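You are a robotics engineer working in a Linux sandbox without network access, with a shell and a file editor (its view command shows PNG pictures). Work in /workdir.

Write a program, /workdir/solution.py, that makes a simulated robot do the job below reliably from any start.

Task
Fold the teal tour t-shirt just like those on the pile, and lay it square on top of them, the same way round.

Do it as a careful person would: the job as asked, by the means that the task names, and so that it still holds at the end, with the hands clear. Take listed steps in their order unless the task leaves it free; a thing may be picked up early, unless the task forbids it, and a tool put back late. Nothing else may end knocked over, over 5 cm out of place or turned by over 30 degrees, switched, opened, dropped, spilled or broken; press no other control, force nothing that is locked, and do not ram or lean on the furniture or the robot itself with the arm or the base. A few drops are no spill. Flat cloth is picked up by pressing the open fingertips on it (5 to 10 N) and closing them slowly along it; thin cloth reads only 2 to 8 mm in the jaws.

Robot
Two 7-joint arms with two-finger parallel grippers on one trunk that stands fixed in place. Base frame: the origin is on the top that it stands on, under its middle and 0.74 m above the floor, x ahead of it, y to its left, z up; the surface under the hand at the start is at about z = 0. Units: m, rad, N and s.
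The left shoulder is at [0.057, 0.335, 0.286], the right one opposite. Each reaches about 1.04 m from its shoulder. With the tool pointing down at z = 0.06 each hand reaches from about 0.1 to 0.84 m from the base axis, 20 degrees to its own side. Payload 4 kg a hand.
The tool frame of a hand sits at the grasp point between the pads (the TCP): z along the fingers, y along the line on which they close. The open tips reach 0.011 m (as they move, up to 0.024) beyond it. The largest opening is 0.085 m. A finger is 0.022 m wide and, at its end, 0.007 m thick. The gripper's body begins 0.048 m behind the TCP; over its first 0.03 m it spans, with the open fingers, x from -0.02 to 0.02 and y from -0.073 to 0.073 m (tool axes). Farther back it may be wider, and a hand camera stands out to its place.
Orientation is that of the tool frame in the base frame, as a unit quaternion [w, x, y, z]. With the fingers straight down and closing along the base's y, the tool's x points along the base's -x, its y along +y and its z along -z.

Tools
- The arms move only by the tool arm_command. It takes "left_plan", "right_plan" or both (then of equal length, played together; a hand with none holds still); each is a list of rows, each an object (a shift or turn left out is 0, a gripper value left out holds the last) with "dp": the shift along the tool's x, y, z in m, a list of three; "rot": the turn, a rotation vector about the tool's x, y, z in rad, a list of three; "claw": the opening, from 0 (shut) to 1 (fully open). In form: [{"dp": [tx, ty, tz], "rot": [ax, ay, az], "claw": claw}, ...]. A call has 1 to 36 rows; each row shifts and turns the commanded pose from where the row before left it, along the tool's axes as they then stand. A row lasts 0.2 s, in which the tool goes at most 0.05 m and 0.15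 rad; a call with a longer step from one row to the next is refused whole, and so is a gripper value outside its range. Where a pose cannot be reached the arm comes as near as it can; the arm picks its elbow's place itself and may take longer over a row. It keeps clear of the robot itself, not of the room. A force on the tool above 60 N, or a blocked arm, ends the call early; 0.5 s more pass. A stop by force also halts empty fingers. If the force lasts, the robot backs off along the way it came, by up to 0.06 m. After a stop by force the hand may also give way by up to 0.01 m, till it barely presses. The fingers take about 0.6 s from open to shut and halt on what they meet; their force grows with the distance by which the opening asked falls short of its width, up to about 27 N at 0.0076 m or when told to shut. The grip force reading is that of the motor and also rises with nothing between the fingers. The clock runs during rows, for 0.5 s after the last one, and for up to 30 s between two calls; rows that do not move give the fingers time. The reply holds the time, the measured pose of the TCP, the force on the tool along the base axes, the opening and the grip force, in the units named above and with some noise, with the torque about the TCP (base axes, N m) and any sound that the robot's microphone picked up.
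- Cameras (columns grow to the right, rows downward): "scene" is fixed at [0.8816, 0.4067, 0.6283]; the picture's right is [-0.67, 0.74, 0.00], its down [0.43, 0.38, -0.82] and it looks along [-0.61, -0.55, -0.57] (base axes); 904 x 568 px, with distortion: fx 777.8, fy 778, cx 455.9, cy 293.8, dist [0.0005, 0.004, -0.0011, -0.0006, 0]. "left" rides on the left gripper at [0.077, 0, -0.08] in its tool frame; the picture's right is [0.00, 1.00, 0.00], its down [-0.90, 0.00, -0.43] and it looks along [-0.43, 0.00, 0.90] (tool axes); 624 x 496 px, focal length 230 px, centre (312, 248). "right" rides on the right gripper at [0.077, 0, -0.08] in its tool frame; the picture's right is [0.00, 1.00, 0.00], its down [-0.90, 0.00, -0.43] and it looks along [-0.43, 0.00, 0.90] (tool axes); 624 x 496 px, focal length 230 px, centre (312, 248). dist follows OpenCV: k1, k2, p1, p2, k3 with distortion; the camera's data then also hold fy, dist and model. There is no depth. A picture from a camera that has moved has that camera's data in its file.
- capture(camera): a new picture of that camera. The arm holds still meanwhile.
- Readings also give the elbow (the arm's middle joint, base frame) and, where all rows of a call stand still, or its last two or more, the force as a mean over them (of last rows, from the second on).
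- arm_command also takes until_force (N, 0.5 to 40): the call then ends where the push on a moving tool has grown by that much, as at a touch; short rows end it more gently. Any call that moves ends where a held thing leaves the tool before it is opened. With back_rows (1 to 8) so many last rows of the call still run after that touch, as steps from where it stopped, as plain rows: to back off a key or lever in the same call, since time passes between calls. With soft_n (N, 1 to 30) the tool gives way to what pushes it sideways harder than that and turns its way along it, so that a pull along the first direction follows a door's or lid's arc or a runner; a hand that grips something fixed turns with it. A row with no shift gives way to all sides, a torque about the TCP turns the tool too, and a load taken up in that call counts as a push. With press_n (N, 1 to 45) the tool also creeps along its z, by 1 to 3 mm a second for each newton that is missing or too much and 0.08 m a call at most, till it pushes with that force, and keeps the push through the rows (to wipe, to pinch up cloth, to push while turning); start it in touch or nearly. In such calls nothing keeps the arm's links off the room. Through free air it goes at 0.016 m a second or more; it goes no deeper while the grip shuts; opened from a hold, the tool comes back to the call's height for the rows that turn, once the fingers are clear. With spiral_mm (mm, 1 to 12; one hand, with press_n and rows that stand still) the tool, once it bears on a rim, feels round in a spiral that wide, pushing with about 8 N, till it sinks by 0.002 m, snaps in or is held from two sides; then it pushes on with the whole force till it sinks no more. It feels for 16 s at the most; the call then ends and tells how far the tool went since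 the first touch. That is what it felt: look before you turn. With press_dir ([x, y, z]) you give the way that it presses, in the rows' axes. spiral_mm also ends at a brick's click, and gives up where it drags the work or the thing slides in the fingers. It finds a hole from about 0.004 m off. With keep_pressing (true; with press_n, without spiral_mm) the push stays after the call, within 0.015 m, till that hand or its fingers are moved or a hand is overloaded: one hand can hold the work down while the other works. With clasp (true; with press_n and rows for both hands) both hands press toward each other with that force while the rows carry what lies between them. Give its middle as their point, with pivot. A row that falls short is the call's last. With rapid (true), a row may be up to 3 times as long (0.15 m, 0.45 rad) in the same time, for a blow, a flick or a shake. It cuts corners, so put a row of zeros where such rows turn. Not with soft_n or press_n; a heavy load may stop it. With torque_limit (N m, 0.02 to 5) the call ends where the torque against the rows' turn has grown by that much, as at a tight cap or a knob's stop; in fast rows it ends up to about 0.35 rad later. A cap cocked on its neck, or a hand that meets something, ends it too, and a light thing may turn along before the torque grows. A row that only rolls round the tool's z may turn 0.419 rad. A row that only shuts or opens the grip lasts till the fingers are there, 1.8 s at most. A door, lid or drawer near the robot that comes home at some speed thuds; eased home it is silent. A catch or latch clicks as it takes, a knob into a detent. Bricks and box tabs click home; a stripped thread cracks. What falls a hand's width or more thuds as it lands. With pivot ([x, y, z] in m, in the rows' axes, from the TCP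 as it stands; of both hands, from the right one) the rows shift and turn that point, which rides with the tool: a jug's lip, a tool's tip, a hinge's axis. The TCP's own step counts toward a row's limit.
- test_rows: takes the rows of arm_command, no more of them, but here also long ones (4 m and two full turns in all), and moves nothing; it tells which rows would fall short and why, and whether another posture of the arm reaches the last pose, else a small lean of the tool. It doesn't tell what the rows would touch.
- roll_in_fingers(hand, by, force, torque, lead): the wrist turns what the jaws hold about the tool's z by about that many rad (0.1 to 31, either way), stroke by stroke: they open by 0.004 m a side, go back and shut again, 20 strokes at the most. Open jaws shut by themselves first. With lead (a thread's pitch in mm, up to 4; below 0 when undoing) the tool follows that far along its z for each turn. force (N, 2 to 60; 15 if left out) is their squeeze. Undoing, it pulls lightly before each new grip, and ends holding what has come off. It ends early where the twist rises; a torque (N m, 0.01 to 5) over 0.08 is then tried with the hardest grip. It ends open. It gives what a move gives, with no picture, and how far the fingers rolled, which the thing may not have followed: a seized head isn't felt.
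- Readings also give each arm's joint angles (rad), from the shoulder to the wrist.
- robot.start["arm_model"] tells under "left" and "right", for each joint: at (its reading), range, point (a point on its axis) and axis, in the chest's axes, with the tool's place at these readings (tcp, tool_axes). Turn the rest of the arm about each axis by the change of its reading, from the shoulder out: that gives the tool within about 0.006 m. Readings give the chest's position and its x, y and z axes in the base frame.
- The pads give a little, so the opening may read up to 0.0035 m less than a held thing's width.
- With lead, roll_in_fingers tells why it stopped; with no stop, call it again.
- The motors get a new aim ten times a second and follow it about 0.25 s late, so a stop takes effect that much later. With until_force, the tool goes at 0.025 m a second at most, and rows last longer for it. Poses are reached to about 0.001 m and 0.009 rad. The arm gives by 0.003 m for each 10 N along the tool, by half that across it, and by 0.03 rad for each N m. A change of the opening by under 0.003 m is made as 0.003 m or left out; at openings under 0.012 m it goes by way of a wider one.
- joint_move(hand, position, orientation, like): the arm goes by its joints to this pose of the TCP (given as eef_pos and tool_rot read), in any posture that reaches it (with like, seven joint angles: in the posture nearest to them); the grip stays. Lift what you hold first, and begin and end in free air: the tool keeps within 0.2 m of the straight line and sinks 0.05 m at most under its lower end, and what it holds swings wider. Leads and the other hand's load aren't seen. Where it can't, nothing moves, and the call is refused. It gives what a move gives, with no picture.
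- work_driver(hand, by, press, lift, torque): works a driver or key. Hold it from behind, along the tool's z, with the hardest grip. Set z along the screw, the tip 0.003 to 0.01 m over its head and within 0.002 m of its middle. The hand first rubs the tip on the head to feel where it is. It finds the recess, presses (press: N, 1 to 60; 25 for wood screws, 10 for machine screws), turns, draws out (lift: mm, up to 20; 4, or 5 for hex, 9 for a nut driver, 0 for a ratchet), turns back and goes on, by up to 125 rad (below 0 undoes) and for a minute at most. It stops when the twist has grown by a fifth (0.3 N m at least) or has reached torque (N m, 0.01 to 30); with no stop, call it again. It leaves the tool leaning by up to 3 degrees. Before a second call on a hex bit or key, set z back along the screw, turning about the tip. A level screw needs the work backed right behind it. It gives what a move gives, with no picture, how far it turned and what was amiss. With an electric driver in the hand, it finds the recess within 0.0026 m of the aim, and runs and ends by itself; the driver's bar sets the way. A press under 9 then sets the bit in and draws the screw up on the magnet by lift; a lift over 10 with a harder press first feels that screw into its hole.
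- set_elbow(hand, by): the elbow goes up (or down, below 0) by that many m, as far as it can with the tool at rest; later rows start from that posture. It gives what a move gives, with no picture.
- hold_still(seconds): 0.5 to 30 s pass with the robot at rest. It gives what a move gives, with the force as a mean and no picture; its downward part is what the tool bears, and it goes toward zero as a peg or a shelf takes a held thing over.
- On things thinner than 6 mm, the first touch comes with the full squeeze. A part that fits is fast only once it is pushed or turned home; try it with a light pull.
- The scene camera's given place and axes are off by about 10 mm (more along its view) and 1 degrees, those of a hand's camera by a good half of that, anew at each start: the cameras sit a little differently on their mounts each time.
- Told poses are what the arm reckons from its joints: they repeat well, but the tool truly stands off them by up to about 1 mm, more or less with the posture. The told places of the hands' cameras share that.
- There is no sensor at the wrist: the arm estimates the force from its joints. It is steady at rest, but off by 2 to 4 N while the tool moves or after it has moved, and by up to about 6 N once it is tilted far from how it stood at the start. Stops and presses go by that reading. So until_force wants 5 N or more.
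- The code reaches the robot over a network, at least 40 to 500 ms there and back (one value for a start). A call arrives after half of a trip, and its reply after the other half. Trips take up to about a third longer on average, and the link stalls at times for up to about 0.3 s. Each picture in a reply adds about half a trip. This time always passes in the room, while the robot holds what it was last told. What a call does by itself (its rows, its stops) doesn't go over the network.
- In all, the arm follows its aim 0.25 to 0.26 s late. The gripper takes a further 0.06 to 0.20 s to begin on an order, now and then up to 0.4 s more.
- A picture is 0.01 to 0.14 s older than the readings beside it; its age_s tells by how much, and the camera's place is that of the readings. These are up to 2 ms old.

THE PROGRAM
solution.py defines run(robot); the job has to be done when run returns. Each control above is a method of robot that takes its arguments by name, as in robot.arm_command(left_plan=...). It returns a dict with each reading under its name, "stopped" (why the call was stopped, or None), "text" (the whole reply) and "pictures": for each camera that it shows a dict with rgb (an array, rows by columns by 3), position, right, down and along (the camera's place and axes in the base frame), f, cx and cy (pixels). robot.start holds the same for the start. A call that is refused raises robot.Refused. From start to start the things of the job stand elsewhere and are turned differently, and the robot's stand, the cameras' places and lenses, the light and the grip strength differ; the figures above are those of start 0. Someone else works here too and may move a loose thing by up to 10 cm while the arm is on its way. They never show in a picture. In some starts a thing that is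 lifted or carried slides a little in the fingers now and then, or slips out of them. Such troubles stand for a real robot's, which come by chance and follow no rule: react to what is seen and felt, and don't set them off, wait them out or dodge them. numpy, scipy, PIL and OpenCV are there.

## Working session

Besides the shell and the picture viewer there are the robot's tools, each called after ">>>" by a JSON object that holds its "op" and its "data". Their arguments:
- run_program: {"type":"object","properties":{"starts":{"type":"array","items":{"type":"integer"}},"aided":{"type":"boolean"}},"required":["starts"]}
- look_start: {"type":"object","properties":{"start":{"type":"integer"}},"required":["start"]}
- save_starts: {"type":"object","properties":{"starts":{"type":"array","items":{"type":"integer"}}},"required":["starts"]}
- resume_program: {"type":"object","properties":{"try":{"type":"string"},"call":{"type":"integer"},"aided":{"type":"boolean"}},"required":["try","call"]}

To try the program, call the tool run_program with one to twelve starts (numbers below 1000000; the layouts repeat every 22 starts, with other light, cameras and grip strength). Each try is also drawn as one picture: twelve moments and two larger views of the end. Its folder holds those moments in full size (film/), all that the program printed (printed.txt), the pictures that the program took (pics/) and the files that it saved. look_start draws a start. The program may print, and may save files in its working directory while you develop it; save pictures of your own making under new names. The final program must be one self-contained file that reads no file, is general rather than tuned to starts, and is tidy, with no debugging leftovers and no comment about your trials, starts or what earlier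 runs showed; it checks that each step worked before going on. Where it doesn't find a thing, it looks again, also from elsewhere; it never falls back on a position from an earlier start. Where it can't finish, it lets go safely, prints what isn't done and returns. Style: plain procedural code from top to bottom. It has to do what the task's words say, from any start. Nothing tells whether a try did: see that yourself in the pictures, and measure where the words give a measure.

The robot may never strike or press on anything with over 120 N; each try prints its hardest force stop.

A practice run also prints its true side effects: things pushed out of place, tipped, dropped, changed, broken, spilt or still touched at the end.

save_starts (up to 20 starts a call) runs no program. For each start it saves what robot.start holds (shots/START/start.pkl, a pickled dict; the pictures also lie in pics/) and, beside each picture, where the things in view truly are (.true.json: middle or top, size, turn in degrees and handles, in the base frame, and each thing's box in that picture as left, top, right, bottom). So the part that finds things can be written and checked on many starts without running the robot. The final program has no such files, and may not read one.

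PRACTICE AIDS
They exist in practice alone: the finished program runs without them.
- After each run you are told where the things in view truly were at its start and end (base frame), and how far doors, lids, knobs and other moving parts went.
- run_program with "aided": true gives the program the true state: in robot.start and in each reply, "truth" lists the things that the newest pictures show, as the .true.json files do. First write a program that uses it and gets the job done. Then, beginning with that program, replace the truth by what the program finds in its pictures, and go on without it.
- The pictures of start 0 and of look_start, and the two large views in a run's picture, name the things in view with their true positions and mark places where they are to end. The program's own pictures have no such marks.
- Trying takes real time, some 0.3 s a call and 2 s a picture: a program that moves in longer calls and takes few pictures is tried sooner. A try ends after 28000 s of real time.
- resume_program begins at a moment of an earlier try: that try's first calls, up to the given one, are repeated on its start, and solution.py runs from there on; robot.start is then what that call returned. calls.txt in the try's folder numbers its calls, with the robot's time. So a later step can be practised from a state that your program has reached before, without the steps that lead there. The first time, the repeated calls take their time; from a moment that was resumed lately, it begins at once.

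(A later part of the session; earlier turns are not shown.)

```bash
cd /workdir; cat src/a_base.py src/c_see.py
```

```text
"""Fold a crumpled t-shirt and lay it on the pile of folded ones.

1. Survey: calibrate the hand cameras, find the table's edges and the pile.
2. Spread: hang the shirt from a corner, take the end that hangs lowest with the
   other hand and lay it down between both, until the collar lies open.
3. Halve: lift it by the shoulders and lay it down with the hem folded under.
4. Stack: lift it along one side's fold line and lay it on the pile so that both
   sides fold under. A pile that is out of reach is pushed nearer for this, and back.
5. Pat it flat and check it from above. Whatever goes wrong leads back to step 2.

Places on the shirt are (u, v): u across from the middle, v down from the collar.
A frame is (middle of the collar, direction from the collar to the hem).
"""
import itertools

import cv2
import numpy as np
from scipy import ndimage as ndi
from scipy.optimize import least_squares
from scipy.spatial.transform import Rotation

HANDS = ("left", "right")
SIDES = (1, -1)
SIDE = {"left": 1, "right": -1}
OTHER = {"left": "right", "right": "left"}
BASE = {"left": np.array([0.06, 0.33]), "right": np.array([0.06, -0.33])}
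MAST = np.zeros(2)
SHOULDER_Z, UPPER_ARM, FOREARM, HAND = 0.286, 0.4208, 0.3143, 0.334
ARM_REACH = 1.05
TIP = 0.024                     # from the TCP to the ends of the shut fingers
JAW = 0.085
BODY = np.array([[x, y, -0.07] for x in (-0.02, 0.02) for y in (-0.06, 0.06)]   # from the fingertips, tool axes
                + [[x, y, -0.04] for x in (-0.015, 0.015) for y in (-0.05, 0.05)]
                + [[0.105, y, -0.1] for y in (-0.025, 0.025)]
                + [[0.05 * np.cos(a), 0.05 * np.sin(a), z] for a in np.arange(8) * np.pi / 4 for z in (-0.14, -0.33)])

SHIRT_LENGTH = 0.665
FOLDED = np.array([0.275, 0.35])    # first guess at the width and length of a folded shirt
COLLAR_U = 0.077
SHOULDER_SLOPE = 0.47
SUN_V = 0.172                   # middle of the round print
HOLD_U, HOLD_V = 0.2, 0.08      # where the shoulders are held
PACKET = 0.022                  # thickness of the folded shirt near its edges
LOOP = 0.026                    # cloth used up by the bend of a fold
HALVE_TOLERANCE, COLLAR_TOLERANCE = 0.015, 0.004
CREASE_TOLERANCE = 0.0001       # area of deep creases on top, in square metres
SKEW = 0.06                     # by how much the halved shirt hangs askew, per metre
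WIDE_PINCH, HEM_BITE = 0.06, 0.025
INLAND = 0.18                   # a lifted shirt is kept so far from the table's edge, in case it slips
ATTEMPTS, TIME_LIMIT = 24, 3000

RES = 0.0025
CORNER = np.array([-0.2, -1.0])
GRID = np.stack(np.meshgrid(np.arange(-0.2, 1.1, RES), np.arange(-1.0, 0.75, RES), indexing="ij"), -1)

S = {}                          # the robot, its last reply and what has been found


class Mishap(Exception):
    """A step did not work; the shirt has to be put down and looked at again."""


# ---------------------------------------------------------------- geometry

def turn(v):
    return Rotation.from_rotvec(v).as_matrix()


def norm(v):
    return np.linalg.norm(v, axis=-1)


def unit(v):
    return v / np.maximum(norm(v), 1e-9)[..., None]


def perp(v):
    return np.stack([-v[..., 1], v[..., 0]], -1)


def dot(a, b):
    return (a * b).sum(-1)


def angle(v):
    return np.arctan2(v[..., 1], v[..., 0])


def heading(a):
    return np.stack([np.cos(a), np.sin(a)], -1)


def wrap(a, period=2 * np.pi):
    return (a + period / 2) % period - period / 2


def eased(n):
    u = np.arange(1, n + 1) / n
    return u - np.sin(2 * np.pi * u) / (2 * np.pi)


def place(frame, u, v):
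    return frame[0] + u * perp(frame[1]) + v * frame[1]


def within(frame, p):
    return dot(p - frame[0], perp(frame[1])), dot(p - frame[0], frame[1])


def off_segment(a, b, p):
    t = np.clip(dot(p - a, b - a) / np.maximum(dot(b - a, b - a), 1e-9), 0, 1)
    return norm(a + t[..., None] * (b - a) - p)


# ---------------------------------------------------------------- seeing

def capture(hand):
    return hand, S["robot"].capture(camera=hand)["pictures"][hand]


def camera(view, mounts):
    """Place and axes of the view's camera, corrected for how it sits on its mount."""
    hand, picture = view
    axes = np.stack([picture["right"], picture["down"], picture["along"]], 1)
    return picture["position"] + axes @ mounts[hand][:3], axes @ turn(mounts[hand][3:])


def features(picture):
    grey = cv2.createCLAHE(3, (6, 6)).apply(cv2.cvtColor(picture["rgb"], cv2.COLOR_RGB2GRAY))
    no_fingers = np.full(grey.shape, 255, np.uint8)
    no_fingers[int(picture["cy"]) + 40:] = 0
    points, looks = cv2.SIFT_create(1500, contrastThreshold=0.02, enable_precise_upscale=True).detectAndCompute(grey, no_fingers)
    rays = (np.reshape([p.pt for p in points], (-1, 2)) - [picture["cx"] - 0.5, picture["cy"] - 0.5]) / picture["f"]
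    return np.c_[rays, np.ones(len(rays))], looks


def calibrate(views):
    """The errors of the two camera mounts that make the views agree with each other."""
    found, pairs = [features(picture) for _, picture in views], []
    for i, j in itertools.combinations(range(len(views)), 2):
        if min(len(found[i][0]), len(found[j][0])) > 3 and norm(np.subtract(views[i][1]["position"], views[j][1]["position"])) > 0.05:
            same = np.array([(a.queryIdx, a.trainIdx) for a, b in cv2.BFMatcher().knnMatch(found[i][1], found[j][1], 2)
                             if a.distance < 0.75 * b.distance])
            if len(same) > 3:
                pairs.append((i, j, found[i][0][same[:, 0]], found[j][0][same[:, 1]]))

    def pixels_off(x):
        cameras, off = [camera(view, {"left": x[:6], "right": x[6:]}) for view in views], []
        for i, j, a, b in pairs:
            (p, first), (q, second) = cameras[i], cameras[j]
            across_a, across_b = np.cross(q - p, a @ first.T), np.cross(b @ second.T, q - p)
            off.append(views[i][1]["f"] * dot(across_a, b @ second.T)
                       / np.hypot(norm((across_a @ second)[:, :2]), norm((across_b @ first)[:, :2])))
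        return off

    x, likely = np.zeros(12), np.tile([0.005] * 3 + [0.01] * 3, 2)
    for gate, scale in ((14, 3), (4, 1), (1.5, 0.4)):
        pairs = [(i, j, a[abs(off) < gate], b[abs(off) < gate]) for (i, j, a, b), off in zip(pairs, pixels_off(x))]
        x = least_squares(lambda x: np.concatenate(pixels_off(x) + [0.5 * x / likely]), x,
                          x_scale=likely, loss="cauchy", f_scale=scale).x
    return {"left": x[:6], "right": x[6:]}


def from_above(view, z, grid=GRID):
    """The view's colours at the points of a level grid."""
    (origin, axes), picture = camera(view, S["mounts"]), view[1]
    rays = (grid - origin[:2]) @ axes[:2] + (z - origin[2]) * axes[2]
    pixels = rays[..., :2] / np.maximum(rays[..., 2:], 1e-3) * picture["f"] + [picture["cx"] - 0.5, picture["cy"] - 0.5]
    image = cv2.remap(picture["rgb"], np.clip(pixels, -9, 2000).astype(np.float32), None, cv2.INTER_LINEAR)
    return cv2.GaussianBlur(image.astype(np.float32), (0, 0), 0.7) + 1


def tints(image, table):
    """Logarithms of red, green and blue, measured against the wood within the mask table."""
    wood = image[table & (image[..., 0] > 1.25 * image[..., 2]) & (image[..., 0] > 60)]
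    if len(wood) < 100:
        raise Mishap("the table is not in view")
    return np.moveaxis(np.log(image / np.median(wood[::5], 0)), -1, 0)


def materials(image, table):
    """Masks of the cloth, with its print, and of bare wood."""
    r, g, b = tints(image, table)
    teal = ndi.binary_opening((r - g < -0.42) & (r - b < -0.7) & (g > -1.9))
    teal |= ndi.binary_dilation(teal, iterations=2) & (r - b < -0.4) & (r - g < -0.22)
    gold = (g - b > 0.2) & (r - b > 0.2) & (g > -0.15) & ndi.binary_dilation(teal, iterations=14)
    cloth = solid(teal | gold)
    return cloth, (abs(r - b) < 0.4) & (abs(r - g) < 0.2) & (g > -1.1) & ~cloth


def solid(mask):
    mask = ndi.binary_opening(mask)
    return ndi.binary_fill_holes(mask | ndi.binary_closing(mask, iterations=3))


def contour(mask):
    outlines = cv2.findContours(mask.astype(np.uint8), cv2.RETR_EXTERNAL, cv2.CHAIN_APPROX_NONE)[0]
    return max(outlines, key=len)[:, 0, ::-1] * RES + CORNER


def field(values):
    return lambda p: ndi.map_coordinates(values, np.moveaxis((p - CORNER) / RES, -1, 0), order=1, mode="nearest")


def distance_to(mask):
    """A function that tells how far points lie outside the mask (below 0: inside)."""
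    outside, inside = [cv2.distanceTransform(m.astype(np.uint8), cv2.DIST_L2, cv2.DIST_MASK_PRECISE) for m in (~mask, mask)]
    return field(cv2.GaussianBlur(outside - inside - 0.5 * np.sign(outside - inside), (0, 0), 0.8) * RES)


def find_table(views):
    """Outward normals and offsets of the table's four edges."""
    grid = np.stack(np.meshgrid(np.arange(-0.95, 1.25, 0.005), np.arange(-1.3, 1.1, 0.005), indexing="ij"), -1)
    votes, ahead = 0, norm(grid - [0.2, -0.1]) < 0.2
    for view in views:
        image = from_above(view, 0.0, grid)
        r, g, b = tints(image, ahead)
        votes = votes + ((abs(r - g) < 0.12) & (abs(g - b) < 0.2) & (g > -0.45) | materials(image, ahead)[0])
    slope = np.stack(np.gradient(cv2.GaussianBlur(votes.astype(np.float32), (0, 0), 1)), -1)
    points, slope = grid[norm(slope) > 0.05], slope[norm(slope) > 0.05]
    tables = []
    for a in np.radians(np.arange(0, 90, 0.5)):
        normals = heading(a + np.arange(4) * np.pi / 2)
        edges = np.array([np.histogram(points @ n, 260, (0.1, 1.4), weights=-slope @ n)[0] for n in normals])
        tables.append((edges.max(1).sum(), normals, 0.1025 + 0.005 * edges.argmax(1)))
    return max(tables, key=lambda table: table[0])[1:]


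def ink_in(image, mask):
    """How fully each point of the cloth is printed, from 0 to 1."""
    inner = ndi.binary_erosion(mask, iterations=3)
    if not inner.any():
        return np.zeros(mask.shape)
    plain, full = np.percentile(image[inner, 0], [50, 99.5])
    return np.clip((image[..., 0] - 1.5 * plain) / max(full - 1.5 * plain, 10), 0, 1) * inner * (image[..., 0] > 0.9 * image[..., 2])


def find_prints(ink):
    """The frames of the shirts whose print shows: a sun, with lettering below it."""
    disc = np.hypot(*np.mgrid[-12:13, -12:13]) <= 11
    fill, frames = cv2.filter2D(ink, -1, disc / disc.sum()), []
    points, weights = GRID[ink > 0.1], ink[ink > 0.1]
    while fill.max() > 0.6:
        sun = GRID[np.unravel_index(fill.argmax(), fill.shape)]
        fill[norm(GRID - sun) < 0.12] = 0
        for _ in range(3):
            sun = points[(norm(points - sun) < 0.034) & (weights > 0.5)].mean(0)
        letters = (norm(points - sun) > 0.04) & (norm(points - sun) < 0.135)
        offsets, strength = points[letters] - sun, weights[letters]
        if strength.sum() > 40:
            rough = angle(strength @ offsets)
            rows = [(np.sum(ndi.gaussian_filter1d(np.histogram(offsets @ heading(a), 140, (0, 0.14), weights=strength)[0], 2) ** 2), a)
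                    for a in rough + np.radians(np.arange(-10, 10.1, 0.5))]
            down = heading((rough + max(rows)[1]) / 2)
            frames.append((sun - SUN_V * down, down))
    return frames


def top_edge(u):
    """How far the neck or the shoulder lies below the collar's tips."""
    return np.where(abs(u) < COLLAR_U, 0.021 * (1 - (abs(u) / COLLAR_U) ** 2.6), (abs(u) - COLLAR_U) * np.tan(SHOULDER_SLOPE))


def folded_outline(frame, width, length):
    u, v = np.linspace(-1, 1, 15)[:, None] * (width / 2 - 0.015), np.linspace(0.05, length - 0.015, 18)[:, None]
    return np.vstack([place(frame, u, top_edge(u)), place(frame, u, length), place(frame, width / 2, v), place(frame, -width / 2, v)])


def find_pile(view, near=None):
    """Frame, width and length of the folded shirt whose outline fits best round a print, or None."""
    image = from_above(view, S["top"])
    mask = materials(image, S["inside"] > 0.03)[0] & (S["inside"] > -0.15)
    distance, fits = distance_to(mask), []
    size, weight = ([S["width"], S["length"]], 1.0) if "planned" in S else (FOLDED, 0.03)

    def misfit(x, printed):
        frame = x[:2], heading(x[2])
        known = np.r_[weight * (x[3:] - size), within(frame, printed[0]) - np.array([0, 0.01]), 0.1 * wrap(x[2] - angle(printed[1]))]
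        return np.r_[distance(folded_outline(frame, x[3], x[4])), np.tile(known, 8)]

    for frame in find_prints(ink_in(image, mask)):
        if near is None or norm(place(frame, 0, SUN_V) - place(near, 0, SUN_V)) < 0.14:
            x = np.r_[frame[0], angle(frame[1]), size]
            for scale in (0.01, 0.003):
                x = least_squares(misfit, x, args=[frame], loss="cauchy", f_scale=scale, x_scale=[1, 1, 5, 1, 1], max_nfev=30).x
            fits.append((np.median(abs(misfit(x, frame)[:-40])), (x[:2], heading(x[2])), x[3], x[4]))
    best = min(fits, key=lambda fit: fit[0], default=(1,))
    return best[1:] if best[0] < 0.006 else None


def pile_height(above, views):
    """The height at which the other views show the pile's print where the view from above does."""
    origin, sun = camera(above, S["mounts"])[0], place(S["pile"], 0, SUN_V + 0.03)
    patch = np.stack(np.meshgrid(*[np.arange(-0.09, 0.09, RES)] * 2, indexing="ij"), -1)

    def agreement(z):
        grid = origin[:2] + (sun + patch - origin[:2]) * (origin[2] - z) / (origin[2] - S["top"])
        reds = [np.maximum(image[..., 0] - image[..., 2], 0).ravel() for image in (from_above(v, z, grid) for v in [above] + views)]
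        return sum(max(0, unit(reds[0]) @ unit(red)) ** 8 for red in reds[1:])

    return max(np.arange(0.01, 0.14, 0.001), key=agreement)


def hidden_by_pile(view):
    """Mask of what the pile covers in this view."""
    origin = camera(view, S["mounts"])[0]
    foot = folded_outline(S["pile"], S["width"], S["length"])
    corners = np.vstack([foot, origin[:2] + (foot - origin[:2]) * origin[2] / (origin[2] - S["top"])])
    mask = np.zeros(GRID.shape[:2], np.uint8)
    cv2.fillConvexPoly(mask, cv2.convexHull(np.int32((corners - CORNER)[:, ::-1] / RES + 0.5)), 1)
    return cv2.dilate(mask, cv2.getStructuringElement(cv2.MORPH_ELLIPSE, (13, 13))) > 0


def find_shirt(views, z):
    """What the views show of the shirt beside the pile, or None."""
    images, hidden = [from_above(view, z) for view in views], [hidden_by_pile(view) for view in views]
    cloth, wood = np.swapaxes([materials(image, S["inside"] > 0.03) for image in images], 0, 1)
    cloth = (cloth & ~np.array(hidden)).any(0) & ~wood.any(0) & (S["inside"] > -0.01) & (GRID[..., 0] > -0.1)
    parts, count = ndi.label(ndi.binary_opening(cloth))
    sizes = np.bincount(parts[ndi.binary_erosion(cloth, iterations=4)], minlength=count + 2)[1:]
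    if sizes.max() * RES ** 2 < 0.001:
        return None
    mask = solid(parts == 1 + sizes.argmax())
    return {"mask": mask, "points": GRID[mask], "outline": contour(mask), "hidden": np.all(hidden, 0),
            "inks": [ink_in(image, mask & ~covered) for image, covered in zip(images, hidden)]}


def print_frame(shirt):
    frames = [frame for ink in shirt["inks"] for frame in find_prints(ink)[:1]]
    return (np.mean([f[0] for f in frames], 0), unit(np.sum([f[1] for f in frames], 0))) if frames else None


def on_pile(view):
    """Mask of the cloth on and about the pile, and the frames of the prints that show there."""
    image = from_above(view, S["top"] + PACKET)
    mask = materials(image, S["inside"] > 0.03)[0] & (S["inside"] > -0.15) & (off_pile(GRID) < 0.15)
    return mask, find_prints(ink_in(image, mask))


def creases(view):
    """Area of the dark lines on top of the shirt on the pile, away from its print, its collar and the pinched side."""
    v, u = np.meshgrid(np.arange(0, 0.38, RES / 2), np.arange(-0.16, 0.16, RES / 2), indexing="ij")
    image = from_above(view, S["top"] + PACKET, place(S["pile"], u[..., None], v[..., None]))
    plain = ~ndi.binary_dilation(image[..., 0] > 0.8 * image[..., 2], iterations=5)
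    fine, broad = [ndi.gaussian_filter(np.log(image[..., 2]) * plain, s) / (ndi.gaussian_filter(1.0 * plain, s) + 1e-6) for s in (2, 8)]
    top = plain & (u > -0.118) & (u < 0.085) & (v > 0.04) & (v < 0.335) & (np.hypot(u, v) > 0.105)
    return (top & (fine - broad < -0.08)).sum() * (RES / 2) ** 2


def find_collar(shirt, near=None):
    """Fit the neck and both shoulder lines to the shirt's outline, anywhere or near a frame. Gives the
    misfit and (x, y, direction, slope of the shoulder at +u, of that at -u, scale of the neck)."""
    distance, outline = distance_to(shirt["mask"]), shirt["outline"]
    neck, run = np.linspace(-0.07, 0.07, 15)[:, None], np.arange(0.008, 0.14, 0.012)[:, None]
    weights = np.r_[np.full(15, 1.5), np.tile(np.linspace(1, 0.5, len(run)), 2)]

    def misfit(x):
        frame, scale = (x[:, None, :2], heading(x[:, None, 2])), x[:, 5, None, None]
        edge = [place(frame, neck * scale, top_edge(neck))]
        for side, slope in ((1, x[:, 3, None, None]), (-1, x[:, 4, None, None])):
            edge.append(place(frame, side * (COLLAR_U * scale + run * np.cos(slope)), run * np.sin(slope)))
        chest = distance(place(frame, np.array([[-0.05], [0], [0.05]]), 0.07))
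        return np.c_[distance(np.concatenate(edge, 1)) * weights, np.maximum(chest + 0.03, 0),
                     0.02 * (x[:, 3:5] - SHOULDER_SLOPE), 0.08 * (x[:, 5] - 1)]

    guesses = []
    for steps in range(46, 74, 4):
        ahead = np.roll(outline, steps, 0)
        for side in (1, -1):
            x = np.c_[(outline + ahead) / 2, angle(outline - ahead) + side * np.pi / 2,
                      np.tile([SHOULDER_SLOPE, SHOULDER_SLOPE, 1], (len(outline), 1))]
            guesses.append(x[abs(norm(outline - ahead) - 2 * COLLAR_U) < 0.012])
    guesses = np.vstack(guesses)
    guesses = guesses[room(guesses[:, :2]) > 0.025]
    if near:
        guesses = np.r_[near[0], angle(near[1]), SHOULDER_SLOPE, SHOULDER_SLOPE, 1][None]
    if not len(guesses):
        return 1.0, None
    cost, fits = (np.minimum(abs(misfit(guesses)), 0.012) ** 2).sum(1), []
    for _ in range(4):
        x = guesses[cost.argmin()]
        cost[norm(guesses[:, :2] - x[:2]) < 0.03] = np.inf
        fit = least_squares(lambda x: misfit(x[None])[0], x, loss="soft_l1", f_scale=0.004,
                            x_scale=[1, 1, 10, 10, 10, 10], max_nfev=25)
        fits.append((np.sqrt(np.mean(fit.fun ** 2)), fit.x))
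    return min(fits, key=lambda fit: fit[0])
```

```bash
cd /workdir; cat src/b_move.py src/d_plan.py; cat dev/tail.py; ls dev | tail -80; cat dev/build.sh
```

```text
# ---------------------------------------------------------------- moving

def pose(hand):
    """Place of the fingertips, and the tool's axes."""
    w, x, y, z = S["reply"][hand + "_tool_rot"]
    axes = Rotation.from_quat([x, y, z, w]).as_matrix()
    return np.array(S["reply"][hand + "_eef_pos"], float) + TIP * axes[:, 2], axes


def tip(hand):
    return pose(hand)[0]


def gap(hand):
    return S["reply"][hand + "_finger_gap"]


def holding(hand):
    return 0.0012 < gap(hand) < 0.025


def azimuth(hand, p):
    return angle(p[:2] - BASE[hand])


def twist_in(hand, p, axes):
    """How far a tool with these axes is turned about its own z, from the plane of its arm."""
    return wrap(angle(axes[:2, 0] + axes[2, 0] / (1 - axes[2, 2]) * axes[:2, 2]) - azimuth(hand, p))


def twist_of(hand):
    return twist_in(hand, *pose(hand))


def ground(p, clear=0.012):
    """Height of what lies under p, with the pile taken as wider by clear."""
    return S["top"] * np.clip(1 - (off_pile(p[..., :2]) - clear) / 0.015, 0, 1) if "pile" in S else 0 * p[..., 0]


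def aim(hand, p, twist, lean=0.0):
    """Tool axes at p: as near to the given outward lean as the arm allows."""
    a, t = azimuth(hand, p), np.linspace(-0.6, 1.7, 461)
    out, up = norm(p[:2] - BASE[hand]) - HAND * np.sin(t), p[2] + HAND * np.cos(t) - SHOULDER_Z
    span = np.hypot(out, up)
    bend = np.arccos(np.clip((FOREARM ** 2 + span ** 2 - UPPER_ARM ** 2) / (2 * FOREARM * span), -1, 1))
    wrist = np.arctan2(up, out) - bend + np.pi / 2 - t
    strain = np.maximum([span - 0.705, 0.27 - span, 0.5 * (0.14 - out), 0.2 * (wrist - 1.9)], 0).sum(0)
    lean = t[(0.02 * abs(t - lean) + strain).argmin()]
    return turn(-lean * np.r_[perp(heading(a)), 0]) @ turn([0, 0, a + twist]) @ np.diag([1.0, -1.0, -1.0])


def sunk(p, axes):
    """How deep the gripper's body would be in the table or the pile."""
    body = p + BODY @ axes.T
    return max(0.0, (ground(body) + 0.006 - body[:, 2]).max())


def goal(hand, p, twist, opening=None, lean=0.0):
    """The pose nearest to p that is in reach and clear of the table and the pile."""
    out = p[:2] - BASE[hand]
    far = np.sqrt(ARM_REACH ** 2 - (p[2] - SHOULDER_Z) ** 2)
    near = np.interp(p[2], [0.3, 0.45, 0.62, 0.8], [0.15, 0.19, 0.22, 0.28])
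    p = np.r_[BASE[hand] + unit(out) * np.clip(norm(out), near, far), p[2]]
    p[2] = max(p[2], ground(p, 0.028) + 0.012)
    axes = aim(hand, p, np.clip(twist, -2.8, 2.8), lean)
    return p + [0, 0, sunk(p, axes)], axes, opening


def shifted(hand, by, opening=None):
    p, axes = pose(hand)
    return p + by, axes, opening


def move(legs, step=0.13, **options):
    """Go through legs, each a dict of hand: (fingertips, axes, opening), in rows of at most step."""
    hands = [h for h in HANDS if any(h in leg for leg in legs)]
    rapid, empty = step > 0.045, all(gap(h) > 0.026 for h in hands)
    now, plans = {h: pose(h) for h in hands}, {h: [] for h in hands}
    for leg in legs:
        ends = {h: leg.get(h, (*now[h], None)) for h in hands}
        spins = {h: Rotation.from_matrix(now[h][1].T @ ends[h][1]).as_rotvec() for h in hands}
        rows = 1 + int(max(max(norm(ends[h][0] - now[h][0]) / step, norm(spins[h]) / (0.4 if rapid else 0.14))
                           for h in hands))
        for h in hands:
            axes = now[h][1]
            for _ in range(rows):
                turned = axes @ turn(spins[h] / rows)
                shift = axes.T @ ((ends[h][0] - now[h][0]) / rows - TIP * (turned - axes)[:, 2])
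                row = {"dp": shift.tolist(), "rot": (spins[h] / rows).tolist()}
                if ends[h][2] is not None:
                    row["claw"] = float(ends[h][2] / JAW)
                plans[h].append(row)
                axes = turned
            now[h] = ends[h][0], axes
    if rapid:
        options["rapid"] = True
    for i in range(0, len(plans[hands[0]]), 36):
        S["reply"] = S["robot"].arm_command(**{h + "_plan": plans[h][i:i + 36] for h in hands}, **options)
        stopped = S["reply"]["stopped"]
        if stopped and "left the tool" in stopped and empty:    # open fingers came off what they had touched
            return move([leg for leg in legs if leg][-1:], step)
        if stopped and ("left the tool" in stopped or "until_force" not in options):
            raise Mishap(stopped)


def posture(hand, p, axes):
    """Joint angles, roughly, that reach this pose with the elbow up."""
    wrist = p - HAND * axes[:, 2] - np.r_[BASE[hand], SHOULDER_Z]
    a, span = angle(wrist), np.clip(norm(wrist), 0.25, 0.73)
    shoulder = (np.arctan2(norm(wrist[:2]), wrist[2])
                - np.arccos((UPPER_ARM ** 2 + span ** 2 - FOREARM ** 2) / (2 * UPPER_ARM * span)))
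    elbow = np.pi - np.arccos((UPPER_ARM ** 2 + FOREARM ** 2 - span ** 2) / (2 * UPPER_ARM * FOREARM))
    lean = np.arctan2(axes[:2, 2] @ heading(a), -axes[2, 2])
    return [float(q) for q in (-SIDE[hand] * a, shoulder, 0, elbow, 0, np.pi - shoulder - elbow - lean,
                               -SIDE[hand] * twist_in(hand, p, axes))]


def travel(goals):
    """Bring empty hands to their goals through free air."""
    low = {h: goal(h, np.r_[tip(h)[:2], S["top"] + 0.13], twist_of(h)) for h in goals if tip(h)[2] < S["top"] + 0.09}
    if low:
        move([low])
    todo = sorted(goals, key=lambda h: -norm(goals[h][0] - tip(OTHER[h])))
    for hand in todo * 2:
        p, axes = goals[hand][:2]
        if hand not in todo:
            continue
        x, y, z, w = Rotation.from_matrix(axes).as_quat().tolist()
        try:
            S["reply"] = S["robot"].joint_move(hand=hand, position=(p - TIP * axes[:, 2]).tolist(),
                                               orientation=[w, x, y, z], like=posture(hand, p, axes))
        except S["robot"].Refused:
            continue
        if S["reply"]["stopped"]:
            raise Mishap(S["reply"]["stopped"])
        todo = [h for h in todo if h != hand]
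    if any(norm(goals[h][0] - goals.get(OTHER[h], pose(OTHER[h]))[0]) < 0.2 for h in todo):
        raise Mishap("the hands are in each other's way")
    if todo:
        move([{h: goals[h] for h in todo}])


def parked(hand):
    return goal(hand, np.array([0.25, SIDE[hand] * 0.66, 0.45]), np.clip(twist_of(hand), -1.5, 1.5), JAW)


def grip_pose(hand, spot, closing, later=0.0, beside=None):
    """Pose in which both fingertips touch the cloth at spot and close about along closing. The tool is
    to be turned by later afterwards; the other hand may be at work beside it."""
    options = []
    for twist in np.arange(-2.6, 2.61, 0.04):
        axes = aim(hand, spot, twist)
        p = spot + [0, 0, 0.02 * abs(axes[2, 1]) + 0.008 * abs(axes[2, 0])]
        cost = (abs(wrap(angle(axes[:, 1]) - angle(closing), np.pi)) + 6 * abs(axes[2, 1]) + 80 * sunk(p, axes)
                + 0.03 * abs(twist + later / 2) + 2 * max(0, abs(twist + later) - 2.6))
        if beside is not None:
            cost += 3 * max(0, 0.16 - norm(spot[:2] + 0.08 * axes[:2, 0] - beside[:2]))
        options.append((cost, p, axes))
    return min(options, key=lambda option: option[0])[1:]


def pinch(poses, opening=0.04, least=0.0018):
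    """Press the open fingertips on the cloth and close them along it, till each hand holds at least so much."""
    def at(hand, width, up, wiggle=0.0):
        p, axes = poses[hand]
        short = 0.057 - np.sqrt(0.057 ** 2 - (width / 2 - 0.0063) ** 2)     # open fingers end short of shut ones
        return p + short * axes[:, 2] + [0, 0, up], axes @ turn([0, 0, wiggle]), width

    hands = list(poses)
    travel({h: at(h, opening, S["top"] + 0.09) for h in hands})
    move([{h: at(h, opening, S["top"] + 0.015) for h in hands}], 0.04)
    for deeper in (0.0, 0.0015, 0.003):
        down = [{h: at(h, opening, up) for h in hands} for up in (0.012, 0.012, 0.006, -deeper)]
        shut = [{h: at(h, opening * (1 - i / 7), 0.001 * i / 7 - deeper, 0.015 * (-1) ** i) for h in hands}
                for i in range(1, 8)]
        move(down + shut + [{}], 0.012)
        hands = [h for h in hands if gap(h) < least]
        if not hands:
            return
        opening += 0.007
        move([{h: shifted(h, [0, 0, 0.002], opening) for h in hands}, {}], 0.012)
    raise Mishap("the fingers caught too little cloth")


def let_go(hands, away=np.zeros(2)):
    move([{h: shifted(h, [0, 0, 0.002], 0.04) for h in hands}, {h: shifted(h, [0, 0, 0.004]) for h in hands}, {},
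          {h: shifted(h, np.r_[away, 0.05]) for h in hands}, {h: shifted(h, np.r_[away, 0.09], JAW) for h in hands}], 0.03)


def open_hands():
    shut = [h for h in HANDS if gap(h) < 0.9 * JAW]
    if shut:
        move([{h: shifted(h, [0, 0, 0.003], JAW) for h in shut}, {}, {}], 0.03)


def line():
    """Middle (x, y, z), direction from right to left and length of the line between the hands."""
    left, right = tip("left"), tip("right")
    return np.r_[(left + right) / 2, np.pi / 2 + wrap(angle(left - right) - np.pi / 2), norm(left - right)]


def sweep(lines, step=0.13):
    """Take the line between the hands through these; the tools turn with it."""
    turned = line()[3]
    yaw = {h: twist_of(h) + azimuth(h, tip(h)) - turned for h in HANDS}
    legs = []
    for x, y, z, a, width in lines:
        ends = {h: np.r_[[x, y] + SIDE[h] * width / 2 * heading(a), z] for h in HANDS}
        for h in HANDS * 2:     # where one hand falls short, the other must not pull away from it
            ends[h] = goal(h, ends[h], 0)[0]
            between = ends[OTHER[h]] - ends[h]
            ends[OTHER[h]] = ends[h] + unit(between) * min(norm(between), width)
        legs.append({h: goal(h, ends[h], yaw[h] + a - azimuth(h, ends[h])) for h in HANDS})
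    move(legs, step)
    if not all(holding(h) for h in HANDS):
        raise Mishap("the cloth slipped out of the fingers")


def glide(end):
    """Take the line there so gently that the cloth hardly swings."""
    start = line()
    way = norm((end - start)[:3]) + abs(end - start)[3] * end[4] / 2
    sweep([start + (end - start) * share for share in eased(4 + int(way / 0.055))])


def lay(end, outward, track, drift=np.zeros(2), slew=0.0):
    """Carry the cloth to the start of the track, a list of (distance outward, height) from the line end,
    and follow it. For each metre of height the line keeps aside by drift and turned by slew."""
    track = np.array(track, float)
    travelled = np.r_[0, np.cumsum(norm(np.diff(track, axis=0)))]
    marks = np.concatenate([[0]] + [np.linspace(a, b, 2 + int((b - a) / 0.042))[1:] for a, b in zip(travelled, travelled[1:])])
    lines = [end + np.r_[out * outward + up * drift, up, up * slew, 0]
             for out, up in zip(np.interp(marks, travelled, track[:, 0]), np.interp(marks, travelled, track[:, 1]))]
    glide(np.r_[lines[0][:2], max(lines[0][2] + 0.03, line()[2] - 0.05), lines[0][3:]])
    sweep(lines, 0.06)


# ---------------------------------------------------------------- where there is room

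def on_table(p):
    normals, offsets = S["table"]
    return (offsets - p @ normals.T).min(-1)


def inland(p):
    """The nearest point over which a lifted shirt may be held."""
    normals, offsets = S["table"]
    return p - np.maximum(p @ normals.T - offsets + INLAND, 0) @ normals


def off_pile(p):
    u, v = within(S["pile"], p)
    q = np.stack([abs(u) - S["width"] / 2, abs(v - S["length"] / 2) - S["length"] / 2], -1)
    return norm(np.maximum(q, 0)) + np.minimum(q.max(-1), 0)


def off_robot(p):
    posts = np.min([norm(p - c) for c in (MAST, *BASE.values())], 0) - 0.05
    return np.minimum(posts, p[..., 0] + 0.02)


def room(p):
    return np.minimum(np.minimum(on_table(p), off_pile(p)), off_robot(p))


def reach(hand, p, near=0.17, far=0.71):
    """Margin by which a hand can work at p."""
    base, r = BASE[hand], norm(p - BASE[hand])
    wrist = base + unit(p - base) * np.maximum(r, 0.27)[..., None]
    return np.min([r - near, far - r, p[..., 0] - 0.02, norm(p - MAST) - 0.14, off_segment(base, wrist, MAST) - 0.12,
                   off_segment(base, p, BASE[OTHER[hand]]) - 0.17], 0)


def apart(left, right):
    """Margin by which the two arms stay clear of each other."""
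    a, b = BASE["left"], BASE["right"]
    crossed = ((dot(perp(left - a), right - a) * dot(perp(left - a), b - a) < 0)
               & (dot(perp(right - b), left - b) * dot(perp(right - b), a - b) < 0))
    return np.minimum(off_segment(a, left, right), off_segment(b, right, left)) - 0.15 - crossed


def both(left, right, near=0.17, far=0.71):
    return np.min([reach("left", left, near, far), reach("right", right, near, far), apart(left, right)], 0)


def best_site(margins_of):
    """The frame whose margins (a list of arrays, in metres) are best, and about the least of them."""
    def score(x):
        margins = np.array(margins_of((x[:, :2], heading(x[:, 2]))))
        return -0.012 * np.log(np.exp(np.minimum(-margins / 0.012, 200)).sum(0))

    def lattice(*axes):
        return np.stack(np.meshgrid(*axes), -1).reshape(-1, 3)

    x = lattice(np.arange(0.0, 0.85, 0.035), np.arange(-0.65, 0.65, 0.035), np.radians(np.arange(0, 360, 10)))
    x = x[on_table(x[:, :2]) > -0.1]
    steps = np.linspace(-1, 1, 7)
    x = (x[score(x).argsort()[-5:], None] + lattice(0.025 * steps, 0.025 * steps, 0.12 * steps)).reshape(-1, 3)
    s = score(x)
    return (x[s.argmax(), :2], heading(x[s.argmax(), 2])), s.max()


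def hang_site(hand):
    """Where the low end of a shirt hung from this hand is laid, and the way the hand then goes."""
    def margins(f):
        ends = [place(f, u, v) for u, v in ((0, 0), (0.08, 0.08), (-0.08, 0.08), (0, 0.16))]
        pairs = [{hand: place(f, 0, 0.44), OTHER[hand]: p} for p in ends]
        return ([room(p) - 0.05 for p in ends] + [reach(OTHER[hand], p) for p in ends]
                + [apart(p["left"], p["right"]) - 0.05 for p in pairs]
                + [reach(hand, place(f, 0, -0.24), 0.33, 0.88), reach(hand, f[0], 0.33, 0.9), reach(hand, place(f, 0, 0.2), 0.26, 0.9),
                   reach(hand, place(f, 0, 0.44), 0.22, 0.9), on_table(place(f, 0, 0.3)) - 0.06,
                   on_table(place(f, 0, 0.44)) - 0.02, on_table(place(f, 0, -0.06)) - 0.14, off_robot(place(f, 0, 0.33)) - 0.1])
    return best_site(margins)


def side_margin(side):
    """Below 0 by as much as the site for halving is tighter on this side than it has to be."""
    return min(0, S["halve"][side][1] - min(0, max(margin for _, margin in S["halve"].values())))


def spread_site(hand, sleeve):
    """Where a shirt comes to lie face up, if this hand holds the sleeve on the side sleeve of u and the other
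    one the opposite hem corner. The frame starts between the hands and points to where the cloth lies."""
    def margins(f):
        def at(x, y):       # x from the held sleeve towards the held hem corner
            return place(f, sleeve * (x - 0.365), y)

        def pair(y):
            return (at(0, y), at(0.73, y))[::SIDE[hand]]

        shoulders = (at(0.05, 0.13), at(0.32, 0.39))
        holds = [both(*shoulders[::way]) + min(0, side_margin(way * sleeve) + 0.005) for way in SIDES]
        return ([room(at(*p)) - 0.02 for p in ((0.03, 0.14), (0.09, 0.27), (0.2, 0.37), (0.33, 0.41))]
                + [np.maximum(*holds), both(*pair(0), far=0.97), both(*pair(0.15), far=0.95), both(*pair(0.42), far=0.95) + 0.03,
                   on_table(at(0.02, 0)), on_table(at(0.3, 0)) - 0.03, on_table(at(0.55, 0)), on_table(at(0.73, 0)) + 0.07,
                   on_table(at(0.5, 0.43)) + 0.06, off_robot(at(0.5, 0.43)) + 0.06, off_robot(at(0.45, 0.3)),
                   off_robot(at(0.55, 0.08)), off_pile(at(0.03, 0.03)) + 0.02, off_pile(at(0.3, 0.15)) + 0.04,
                   0.07 + 0.3 * np.minimum(off_pile(at(0.5, 0.41)), 0.1), 0.12 + 0.15 * np.minimum(off_pile(at(0.6, 0.1)), 0.1)])
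    return best_site(margins)


def shortfall():
    """How far the pile has to come along u, so that the left arm reaches over its far corner."""
    far = BASE["left"] - place(S["pile"], -S["width"] / 2, S["length"] - 0.03)
    return (norm(far) - ARM_REACH + 0.01) / (unit(far) @ perp(S["pile"][1])) if norm(far) > ARM_REACH + 0.02 else 0.0


def halve_site(side):
    """Where the shirt is folded in half, if the left hand holds the shoulder at u = side * HOLD_U."""
    half, length, fetched = S["width"] / 2, S["length"], shortfall() * perp(S["pile"][1])

    def free(p):
        return np.minimum(room(p), off_pile(p - fetched))

    def margins(f):
        def pair(v):
            return place(f, side * HOLD_U, v), place(f, -side * HOLD_U, v)

        foot, neck = place(f, half, length - 0.02), place(f, half, 0.09)
        flaps = [place(f, u, v) for u in (0.23, -0.23) for v in (0.08, 0.22, length)]
        return ([both(foot, neck), free(foot) - 0.04, free(neck) - 0.04, both(*pair(HOLD_V - 0.12), 0.2, 0.9) + 0.02,
                 both(*pair(HOLD_V), far=0.9), both(*pair(0.24), far=0.95), both(*pair(length + 0.04), 0.18, 0.95)]
                + [off_pile(p) - 0.025 for p in pair(HOLD_V)]
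                + [free(place(f, u, v)) for u in (half, 0, -half) for v in (0.02, 0.18, length)]
                + [np.min([on_table(p) + 0.08, off_pile(p - fetched) + (0.01 if fetched.any() else 0.06), off_robot(p) + 0.01], 0)
                   for p in flaps])
    return best_site(margins)




# ======== development logging ========
import time, pickle, traceback
D = {'k': 0, 't0': time.time(), 'T': None, 'P': None}
def log(*a):
    with open('log.txt', 'a') as f: print(*a, file=f)
def r3(v): return np.round(np.array(v, float), 3).tolist()
def truth(r):
    layers = [(r3(x['centre']), x['yaw']) for x in r.get('truth') or [] if 'folded' in x['name'] and 'teal' not in x['name']]
    if layers: D['layers'] = layers
    for x in r.get('truth') or []:
        if 'teal' in x['name']: D['T'] = x
        elif 'folded' in x['name'] and x['centre'][2] > 0.04:
            if D['P'] is None or D['P']['centre'] != x['centre']: log('   PILE', x['centre'], x['yaw'])
            D['P'] = x
class Spy:
    def __init__(s, robot): s.robot, s.start, s.Refused = robot, robot.start, robot.Refused; truth(robot.start); s.n = 0
    def note(s, r, tag):
        import sys
        f, names = sys._getframe(2), []
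        while f and len(names) < 3:
            if f.f_code.co_name not in ('move', 'wrapped', 'sweep'): names.append(f.f_code.co_name)
            f = f.f_back
        truth(r); S['reply'] = r; s.n += 1
        log(s.n, '<'.join(names[:2]), tag, 'w%.0f' % (time.time() - D['t0']), 't', r.get('time'), (r.get('stopped') or '')[:110], *['| %s %s F%s g%.4f' % (h[0], r3(tip(h)), np.round(r[h + '_contact_force']).astype(int).tolist(), gap(h)) for h in HANDS])
        log('     Q', *[np.round(r[h + '_joint angles'], 2).tolist() for h in HANDS])
        if 'short' in r['text'] or 'clear of' in r['text']: log('   TEXT', r['text'][:300].replace('\n', ' '))
        return r
    def arm_command(s, **k):
        if time.time() - D['t0'] > WALL: raise TimeoutError('wall')
        want = {}
        for h in HANDS:
            p, R = np.array(S['reply'][h + '_eef_pos']), pose(h)[1]
            for row in k.get(h + '_plan', []): p, R = p + R @ row['dp'], R @ turn(row['rot'])
            want[h] = p
        r = s.note(s.robot.arm_command(**k), '/%d' % len(k.get('left_plan') or k['right_plan']))
        e = [norm(want[h] - r[h + '_eef_pos']) for h in HANDS]
        if max(e) > 0.009 and not r['stopped']: log('   ERR', r3(e))
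        return r
    def joint_move(s, **k):
        try: return s.note(s.robot.joint_move(**k), k['hand'][0])
        except s.Refused as e: log('   REFUSED', k['hand'], r3(k['position']), str(e)[:200]); raise
    def capture(s, **k):
        r = s.robot.capture(**k); truth(r); s.n += 1; return r
def save(name, image, marks=(), outline=None, data=None):
    v = np.uint8(np.clip(image, 0, 255)); px = lambda P: tuple(map(int, (np.array(P[:2]) - CORNER)[::-1] / RES + 0.5))
    if outline is not None:
        for P in outline: cv2.circle(v, px(P), 0, (255, 255, 255), -1)
    if D['T']:
        for P in D['T']['own_corners'] + [D['T']['neck']]: cv2.circle(v, px(P), 2, (255, 0, 0), -1)
    for P in marks: cv2.circle(v, px(P), 3, (255, 255, 255), 1)
    D['k'] += 1; D['last'] = ('top%02d_%s.png' % (D['k'], name), v); cv2.imwrite(D['last'][0], v[60:500, 30:620][::-1, ::-1, ::-1])
    pickle.dump(dict(data=data, T=D['T'], P=D['P'], S={k: v for k, v in S.items() if k not in ('robot', 'reply', 'inside')}), open('look%02d_%s.pkl' % (D['k'], name), 'wb'))
    log('  SAVE', D['k'], name, D['T'] and {k: D['T'][k] for k in ('own_corners', 'neck', 'top_z', 'corners')})
def mark(points, colour=(255, 255, 0)):
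    if 'last' in D:
        for P in points: cv2.circle(D['last'][1], tuple(map(int, (np.array(P[:2]) - CORNER)[::-1] / RES + 0.5)), 3, colour, 1)
        cv2.imwrite(D['last'][0], D['last'][1][60:500, 30:620][::-1, ::-1, ::-1])
def hook(name, after=None, before=None):
    old = globals()[name]
    def wrapped(*a, **k):
        if before: before(*a, **k)
        try: r = old(*a, **k)
        except Mishap as e:
            if not hasattr(e, 'told'): e.told = 1; log('  MISHAP', name, e)
            raise
        if after: after(r, *a, **k)
        return r
    globals()[name] = wrapped
def stage(name): return lambda *a, **k: (D.update(stage=name), log('==', name))
for n in ('pick_up', 'hang', 'lay_between', 'halve', 'stack', 'check', 'survey'): hook(n, before=stage(n))
hook('spread')
hook('check', lambda r: log('  CHECK passed'))
hook('find_shirt', lambda r, views, z: save(D['stage'], from_above(views[-1], z), outline=r and r['outline'][::2], data=views))
hook('find_collar', lambda r, s, *a: log('  COLLAR %.4f' % r[0], r[1] is not None and r3(r[1])))
hook('pinch', before=lambda poses, *a: mark([p[0] for p in poses.values()]))
hook('lay_between', lambda r, h, u: log('  LINE', h, u, r3(r), 'held', D.get('held')))
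hook('lay_between', before=lambda *a: D.update(held=D['T'] and ['%s %.2f' % (['h0', 'h1', 'u0', 'u1'][d.argmin()], d.min()) for d in [norm(np.array(D['T']['own_corners']) - tip(h)) for h in HANDS]]))
hook('spread', lambda r: log('  SPREAD side', r[1]))
def told_pile(r, *a):
    log('  PILEFIT', r3(place(S['pile'], 0, S['length'] / 2)), '%.1f' % (np.degrees(angle(S['pile'][1])) + 90), r3([S['width'], S['length'], S['top']]), 'margins', [round(float(v[1]), 3) for k in ('hang', 'spread', 'halve') for v in S[k].values()])
hook('measure_pile', told_pile)
def in_frame(F):
    T = D['T']
    if not T: return ''
    C = np.array(sorted((r3(within(F, np.array(p[:2]))) for p in T['corners']), key=lambda p: (p[1] > 0.2, p[0])))
    return 'corners %s hem %s sleeves %s neck %s top %.3f open %.2f' % (C.tolist(), *[sorted(r3(within(F, np.array(p[:2]))) for p in Q) for Q in (T['own_corners'][:2], T['own_corners'][2:], [T['neck']])], T['top_z'], T['lies_open'])
hook('halved_frame', lambda r, s: log('  HALVED L %.3f' % r[1], 'top', r3([within(r[0], s['points'])[1][abs(within(r[0], s['points'])[0] - a) < 0.005].min(initial=1) for a in (-.2, -.137, -.077, 0, .077, .137, .2)]), in_frame(r[0])))
def side_view():
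    if not SIDEVIEW or norm(place(S['pile'], 0.25, 0.18) - BASE['left']) < 0.62: return []
    travel({'right': parked('right')}); travel({'left': goal('left', np.r_[place(S['pile'], 0.25, 0.18), 0.11], 0, lean=1.25)}); return [capture('left')]
def result(name):
    view = over_pile(); image = from_above(view, S['top'] + 0.015); extra = [view] + side_view()
    save(name, image, outline=folded_outline(S['pile'], S['width'], S['length']), data=extra)
    mask = materials(image, S['inside'] > 0.03)[0] & (S['inside'] > -0.1) & (off_pile(GRID) < 0.15)
    for f in find_prints(ink_in(image, mask)): log('  RESULT sun', r3(within(S['pile'], place(f, 0, SUN_V))), 'turn %.1f' % np.degrees(wrap(angle(f[1]) - angle(S['pile'][1]))))
    log('  RESULT', name, 'out %.3f' % off_pile(contour(ndi.binary_opening(mask, iterations=2))).max(), in_frame(S['pile']))
def after_stack(r, *a):
    result('stacked')
    D['stacks'] = D.get('stacks', 0) + 1
    if D['stacks'] >= STACKS: globals()['TIME_LIMIT'] = 0
hook('stack', after_stack)
hook('slide_pile', lambda r, m, d: (log('  SLID', r3(m), '%.1f' % (np.degrees(angle(d)) + 90)), view_from('right', place(S['pile'], 0, SUN_V), 0.45), log('  LAYERS', D.get('layers'))), lambda *a: log('== slide', D.get('layers')))
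real_run = run
def run(robot):
    D['t0'] = time.time()
    try: variant(robot); real_run(Spy(robot))
    except Exception: log(traceback.format_exc()); print(traceback.format_exc()[-400:])
WALL, STACKS, SIDEVIEW = 3300, 1, []
def variant(robot): pass
build.sh
cal.pkl
cal.py
chk.py
chk2.py
col.py
col_t.py
colr.py
e1.py
e2.py
e3.py
e4.py
e5.py
e6.py
e7.py
fit.py
fit2.py
half_t.py
hang_t.py
kin.py
lay.py
lay_t.py
lib0.py
lib1.py
lib2.py
lib3.py
m1.py
m2.py
m3.py
m4.py
m5.py
mock5.py
mock6.py
mock7.py
mockrun.py
moves.py
ortho.py
plan_h.py
plan_s.py
plan_t.py
rb.py
rb2.py
rb3.py
rej.py
rej2.py
res.py
see_t.py
see_u.py
sh_t.py
sheet.py
sl.py
states.py
stk.py
story.py
tab.py
tab2.py
tail.py
tops.py
v1.py
v2.py
v3.py
vis3.py
world.pkl
wr.py
wr2.py
x15.py
x16.py
x17.py
x18.py
x19.py
x20.py
x21.py
x22.py
x23.py
zoom.py
#!/bin/sh
# usage: build.sh [extra tail files]  -> solution.py
cd /workdir; cat src/a_base.py src/b_move.py src/c_see.py src/d_plan.py src/e_steps.py "$@" > ${OUT:-solution.py}
```

```bash
cd /workdir; cat dev/rb2.py; cat dev/rb3.py; ls runs/024_start400 runs/024_start400/film; for s in 400 402 403 404 405 406 408; do echo == $s; cat runs/024_start$s/printed.txt; done
```

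```text
import sys; sys.argv,ds=sys.argv[:1],sys.argv[1:]; __name__='x'; exec(open('/workdir/dev/rb.py').read())
for d in ds:
    V=load(d); setup(d,V); out=[]; prev=None; S['planned']=S['pile'][0]; L=list(looks(V))
    for n,(kind,t,views) in enumerate(L):
        nxt=L[n+1][0] if n+1<len(L) else None
        if kind=='pile':
            stacked=prev=='look' and n>1 and L[n-2][0]=='pile' or prev=='pile'
            f=find_pile(views[0],S['pile']) or (find_pile(views[0]) if stacked else None)
            mask,pr=on_pile(views[0]); im=from_above(views[0],S['top']); 
            sharp=None
            out.append(dict(kind='pile',t=t,views=views,pile=S['pile'],found=f))
            if f and (nxt!='look' or not stacked): S['pile']=f[0]
        elif kind=='look':
            sh=find_shirt(views,0.012 if prev=='pile' else 0.006); r=dict(kind='half' if prev=='pile' else 'lay' if prev=='hang' else 'again',t=t,views=views,pile=S['pile'],next=nxt)
            if sh:
                r['ink']=[float(k.sum()) for k in sh['inks']]; r['print']=print_frame(sh)
                if r['kind']=='lay': r['mis'],r['c']=find_collar(sh)
                elif r['kind']=='half' and r['print']: r['mis'],r['c']=find_collar(sh,r['print'])
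                r['outline']=sh['outline']; r['points']=sh['points'].astype(np.float32)
            out.append(r)
        else: out.append(dict(kind='hang',t=t,views=views,pile=S['pile']))
        prev=kind
    pickle.dump(out,open(d+'/looks.pkl','wb'))
import sys; __name__='x'; exec(open('/workdir/dev/rb.py').read())
T=[]; n=0
for d in sorted(glob.glob('runs/024_*')):
    setup(d,None); L=pickle.load(open(d+'/looks.pkl','rb'))
    for i,r in enumerate(L):
        if r['kind']!='lay': continue
        n+=1
        if r.get('c') is None or r['mis']>0.0045: continue
        S['pile']=r['pile']; c=r['c']; fr=(c[:2],heading(c[2])); sp=shoulders(c); acc=r['next']=='pile'
        v,u=np.meshgrid(np.arange(-0.08,0.5,0.004),np.arange(-0.42,0.42,0.004),indexing='ij'); g=place(fr,u[...,None],v[...,None])
        k=int(np.argmin([norm(w[1]['position'][:2]-place(fr,0,0.1)) for w in r['views']]))
        im=np.uint8(np.clip(from_above(r['views'][k],0.006,g),0,255))[...,::-1].copy()
        cv2.putText(im,'%s %d %s'%(d[-3:],r['t'],'ACC' if acc else ''),(2,11),0,0.45,(0,0,255) if acc else (0,255,255),1)
        cv2.putText(im,'i%d m%.1f s%.2f v%d'%(max(r['ink']),1e3*r['mis'],min(c[3:5]),sleeves_out(r,c)),(2,128),0,0.42,(255,255,255),1)
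        cv2.putText(im,'h%d %d r%d'%(*[1e3*(both(sp[s][0],sp[-s][0],0.14,0.8)+0.015) for s in SIDES],1e3*min(room(p) for p,_ in sp.values())),(2,141),0,0.42,(255,255,255),1); T.append((acc,im))
print(n,len(T),sum(a for a,_ in T))
for a in (0,1):
    U=[im for k,im in T if k==a]; U+=[U[0]*0]*(-len(U)%9); cv2.imwrite('pics/t%d.png'%a,np.vstack([np.hstack(U[i:i+9]) for i in range(0,len(U),9)]))
runs/024_start400:
cache.pkl
calls.txt
film
film.png
looks.pkl
pics
printed.txt
solution.py

runs/024_start400/film:
00_0s.png
01_34s.png
02_80s.png
03_113s.png
04_169s.png
05_220s.png
06_319s.png
07_398s.png
08_556s.png
09_694s.png
10_904s.png
11_961s.png
== 400
Starting over at 130 s: stopped in row 5 (left hand): the held thing left the tool; the commanded pose is now the measured one
Starting over at 390 s: the fold across is not in its place
Starting over at 616 s: the collar does not lie open, or the fold across is not straight
The shirt lies folded on the pile.
== 402
Starting over at 370 s: the collar does not come to lie open
The shirt lies folded on the pile.
== 403
The shirt lies folded on the pile.
== 404
Starting over at 137 s: stopped in row 4 (left hand): the held thing left the tool; the commanded pose is now the measured one
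Starting over at 267 s: the print does not lie on top
Starting over at 577 s: the collar does not come to lie open
Starting over at 642 s: the shirt does not hang down to the table
Starting over at 690 s: the shirt does not hang down to the table
Starting over at 987 s: the collar does not come to lie open
Starting over at 1024 s: the fingers caught too little cloth
Starting over at 1328 s: the print does not lie on top
Starting over at 1559 s: cloth sticks out of the folded shirt
Starting over at 1882 s: the collar does not come to lie open
Starting over at 1905 s: stopped in row 3 (right hand): the held thing left the tool; the commanded pose is now the measured one
Starting over at 2067 s: stopped in row 17 (left hand): the held thing left the tool; the commanded pose is now the measured one
Starting over at 2365 s: the collar does not come to lie open
Starting over at 2681 s: the fold across is not in its place
The shirt lies folded on the pile.
== 405
Starting over at 137 s: stopped in row 4 (right hand): the held thing left the tool; the commanded pose is now the measured one
Starting over at 466 s: the shirt does not lie square on the pile, with its collar in the middle
Starting over at 683 s: stopped in row 4 (right hand): the held thing left the tool; the commanded pose is now the measured one
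Starting over at 715 s: stopped in row 2 (right hand): the held thing left the tool; the commanded pose is now the measured one
Starting over at 939 s: stopped in row 4 (left hand): the held thing left the tool; the commanded pose is now the measured one
Starting over at 1174 s: the fingers caught too little cloth
Starting over at 1478 s: the collar does not lie open, or the fold across is not straight
Starting over at 1774 s: cloth sticks out of the folded shirt
Starting over at 1854 s: the shirt does not hang down to the table
The shirt lies folded on the pile.
== 406
The shirt lies folded on the pile.
== 408
Starting over at 364 s: the collar does not come to lie open
Starting over at 583 s: the shirt does not match the pile in size and edges
Starting over at 841 s: stopped in row 11 (left hand): the held thing left the tool; the commanded pose is now the measured one
Starting over at 1060 s: cloth sticks out of the folded shirt
Starting over at 1377 s: the collar does not come to lie open
Starting over at 1688 s: the collar does not come to lie open
The shirt lies folded on the pile.
```

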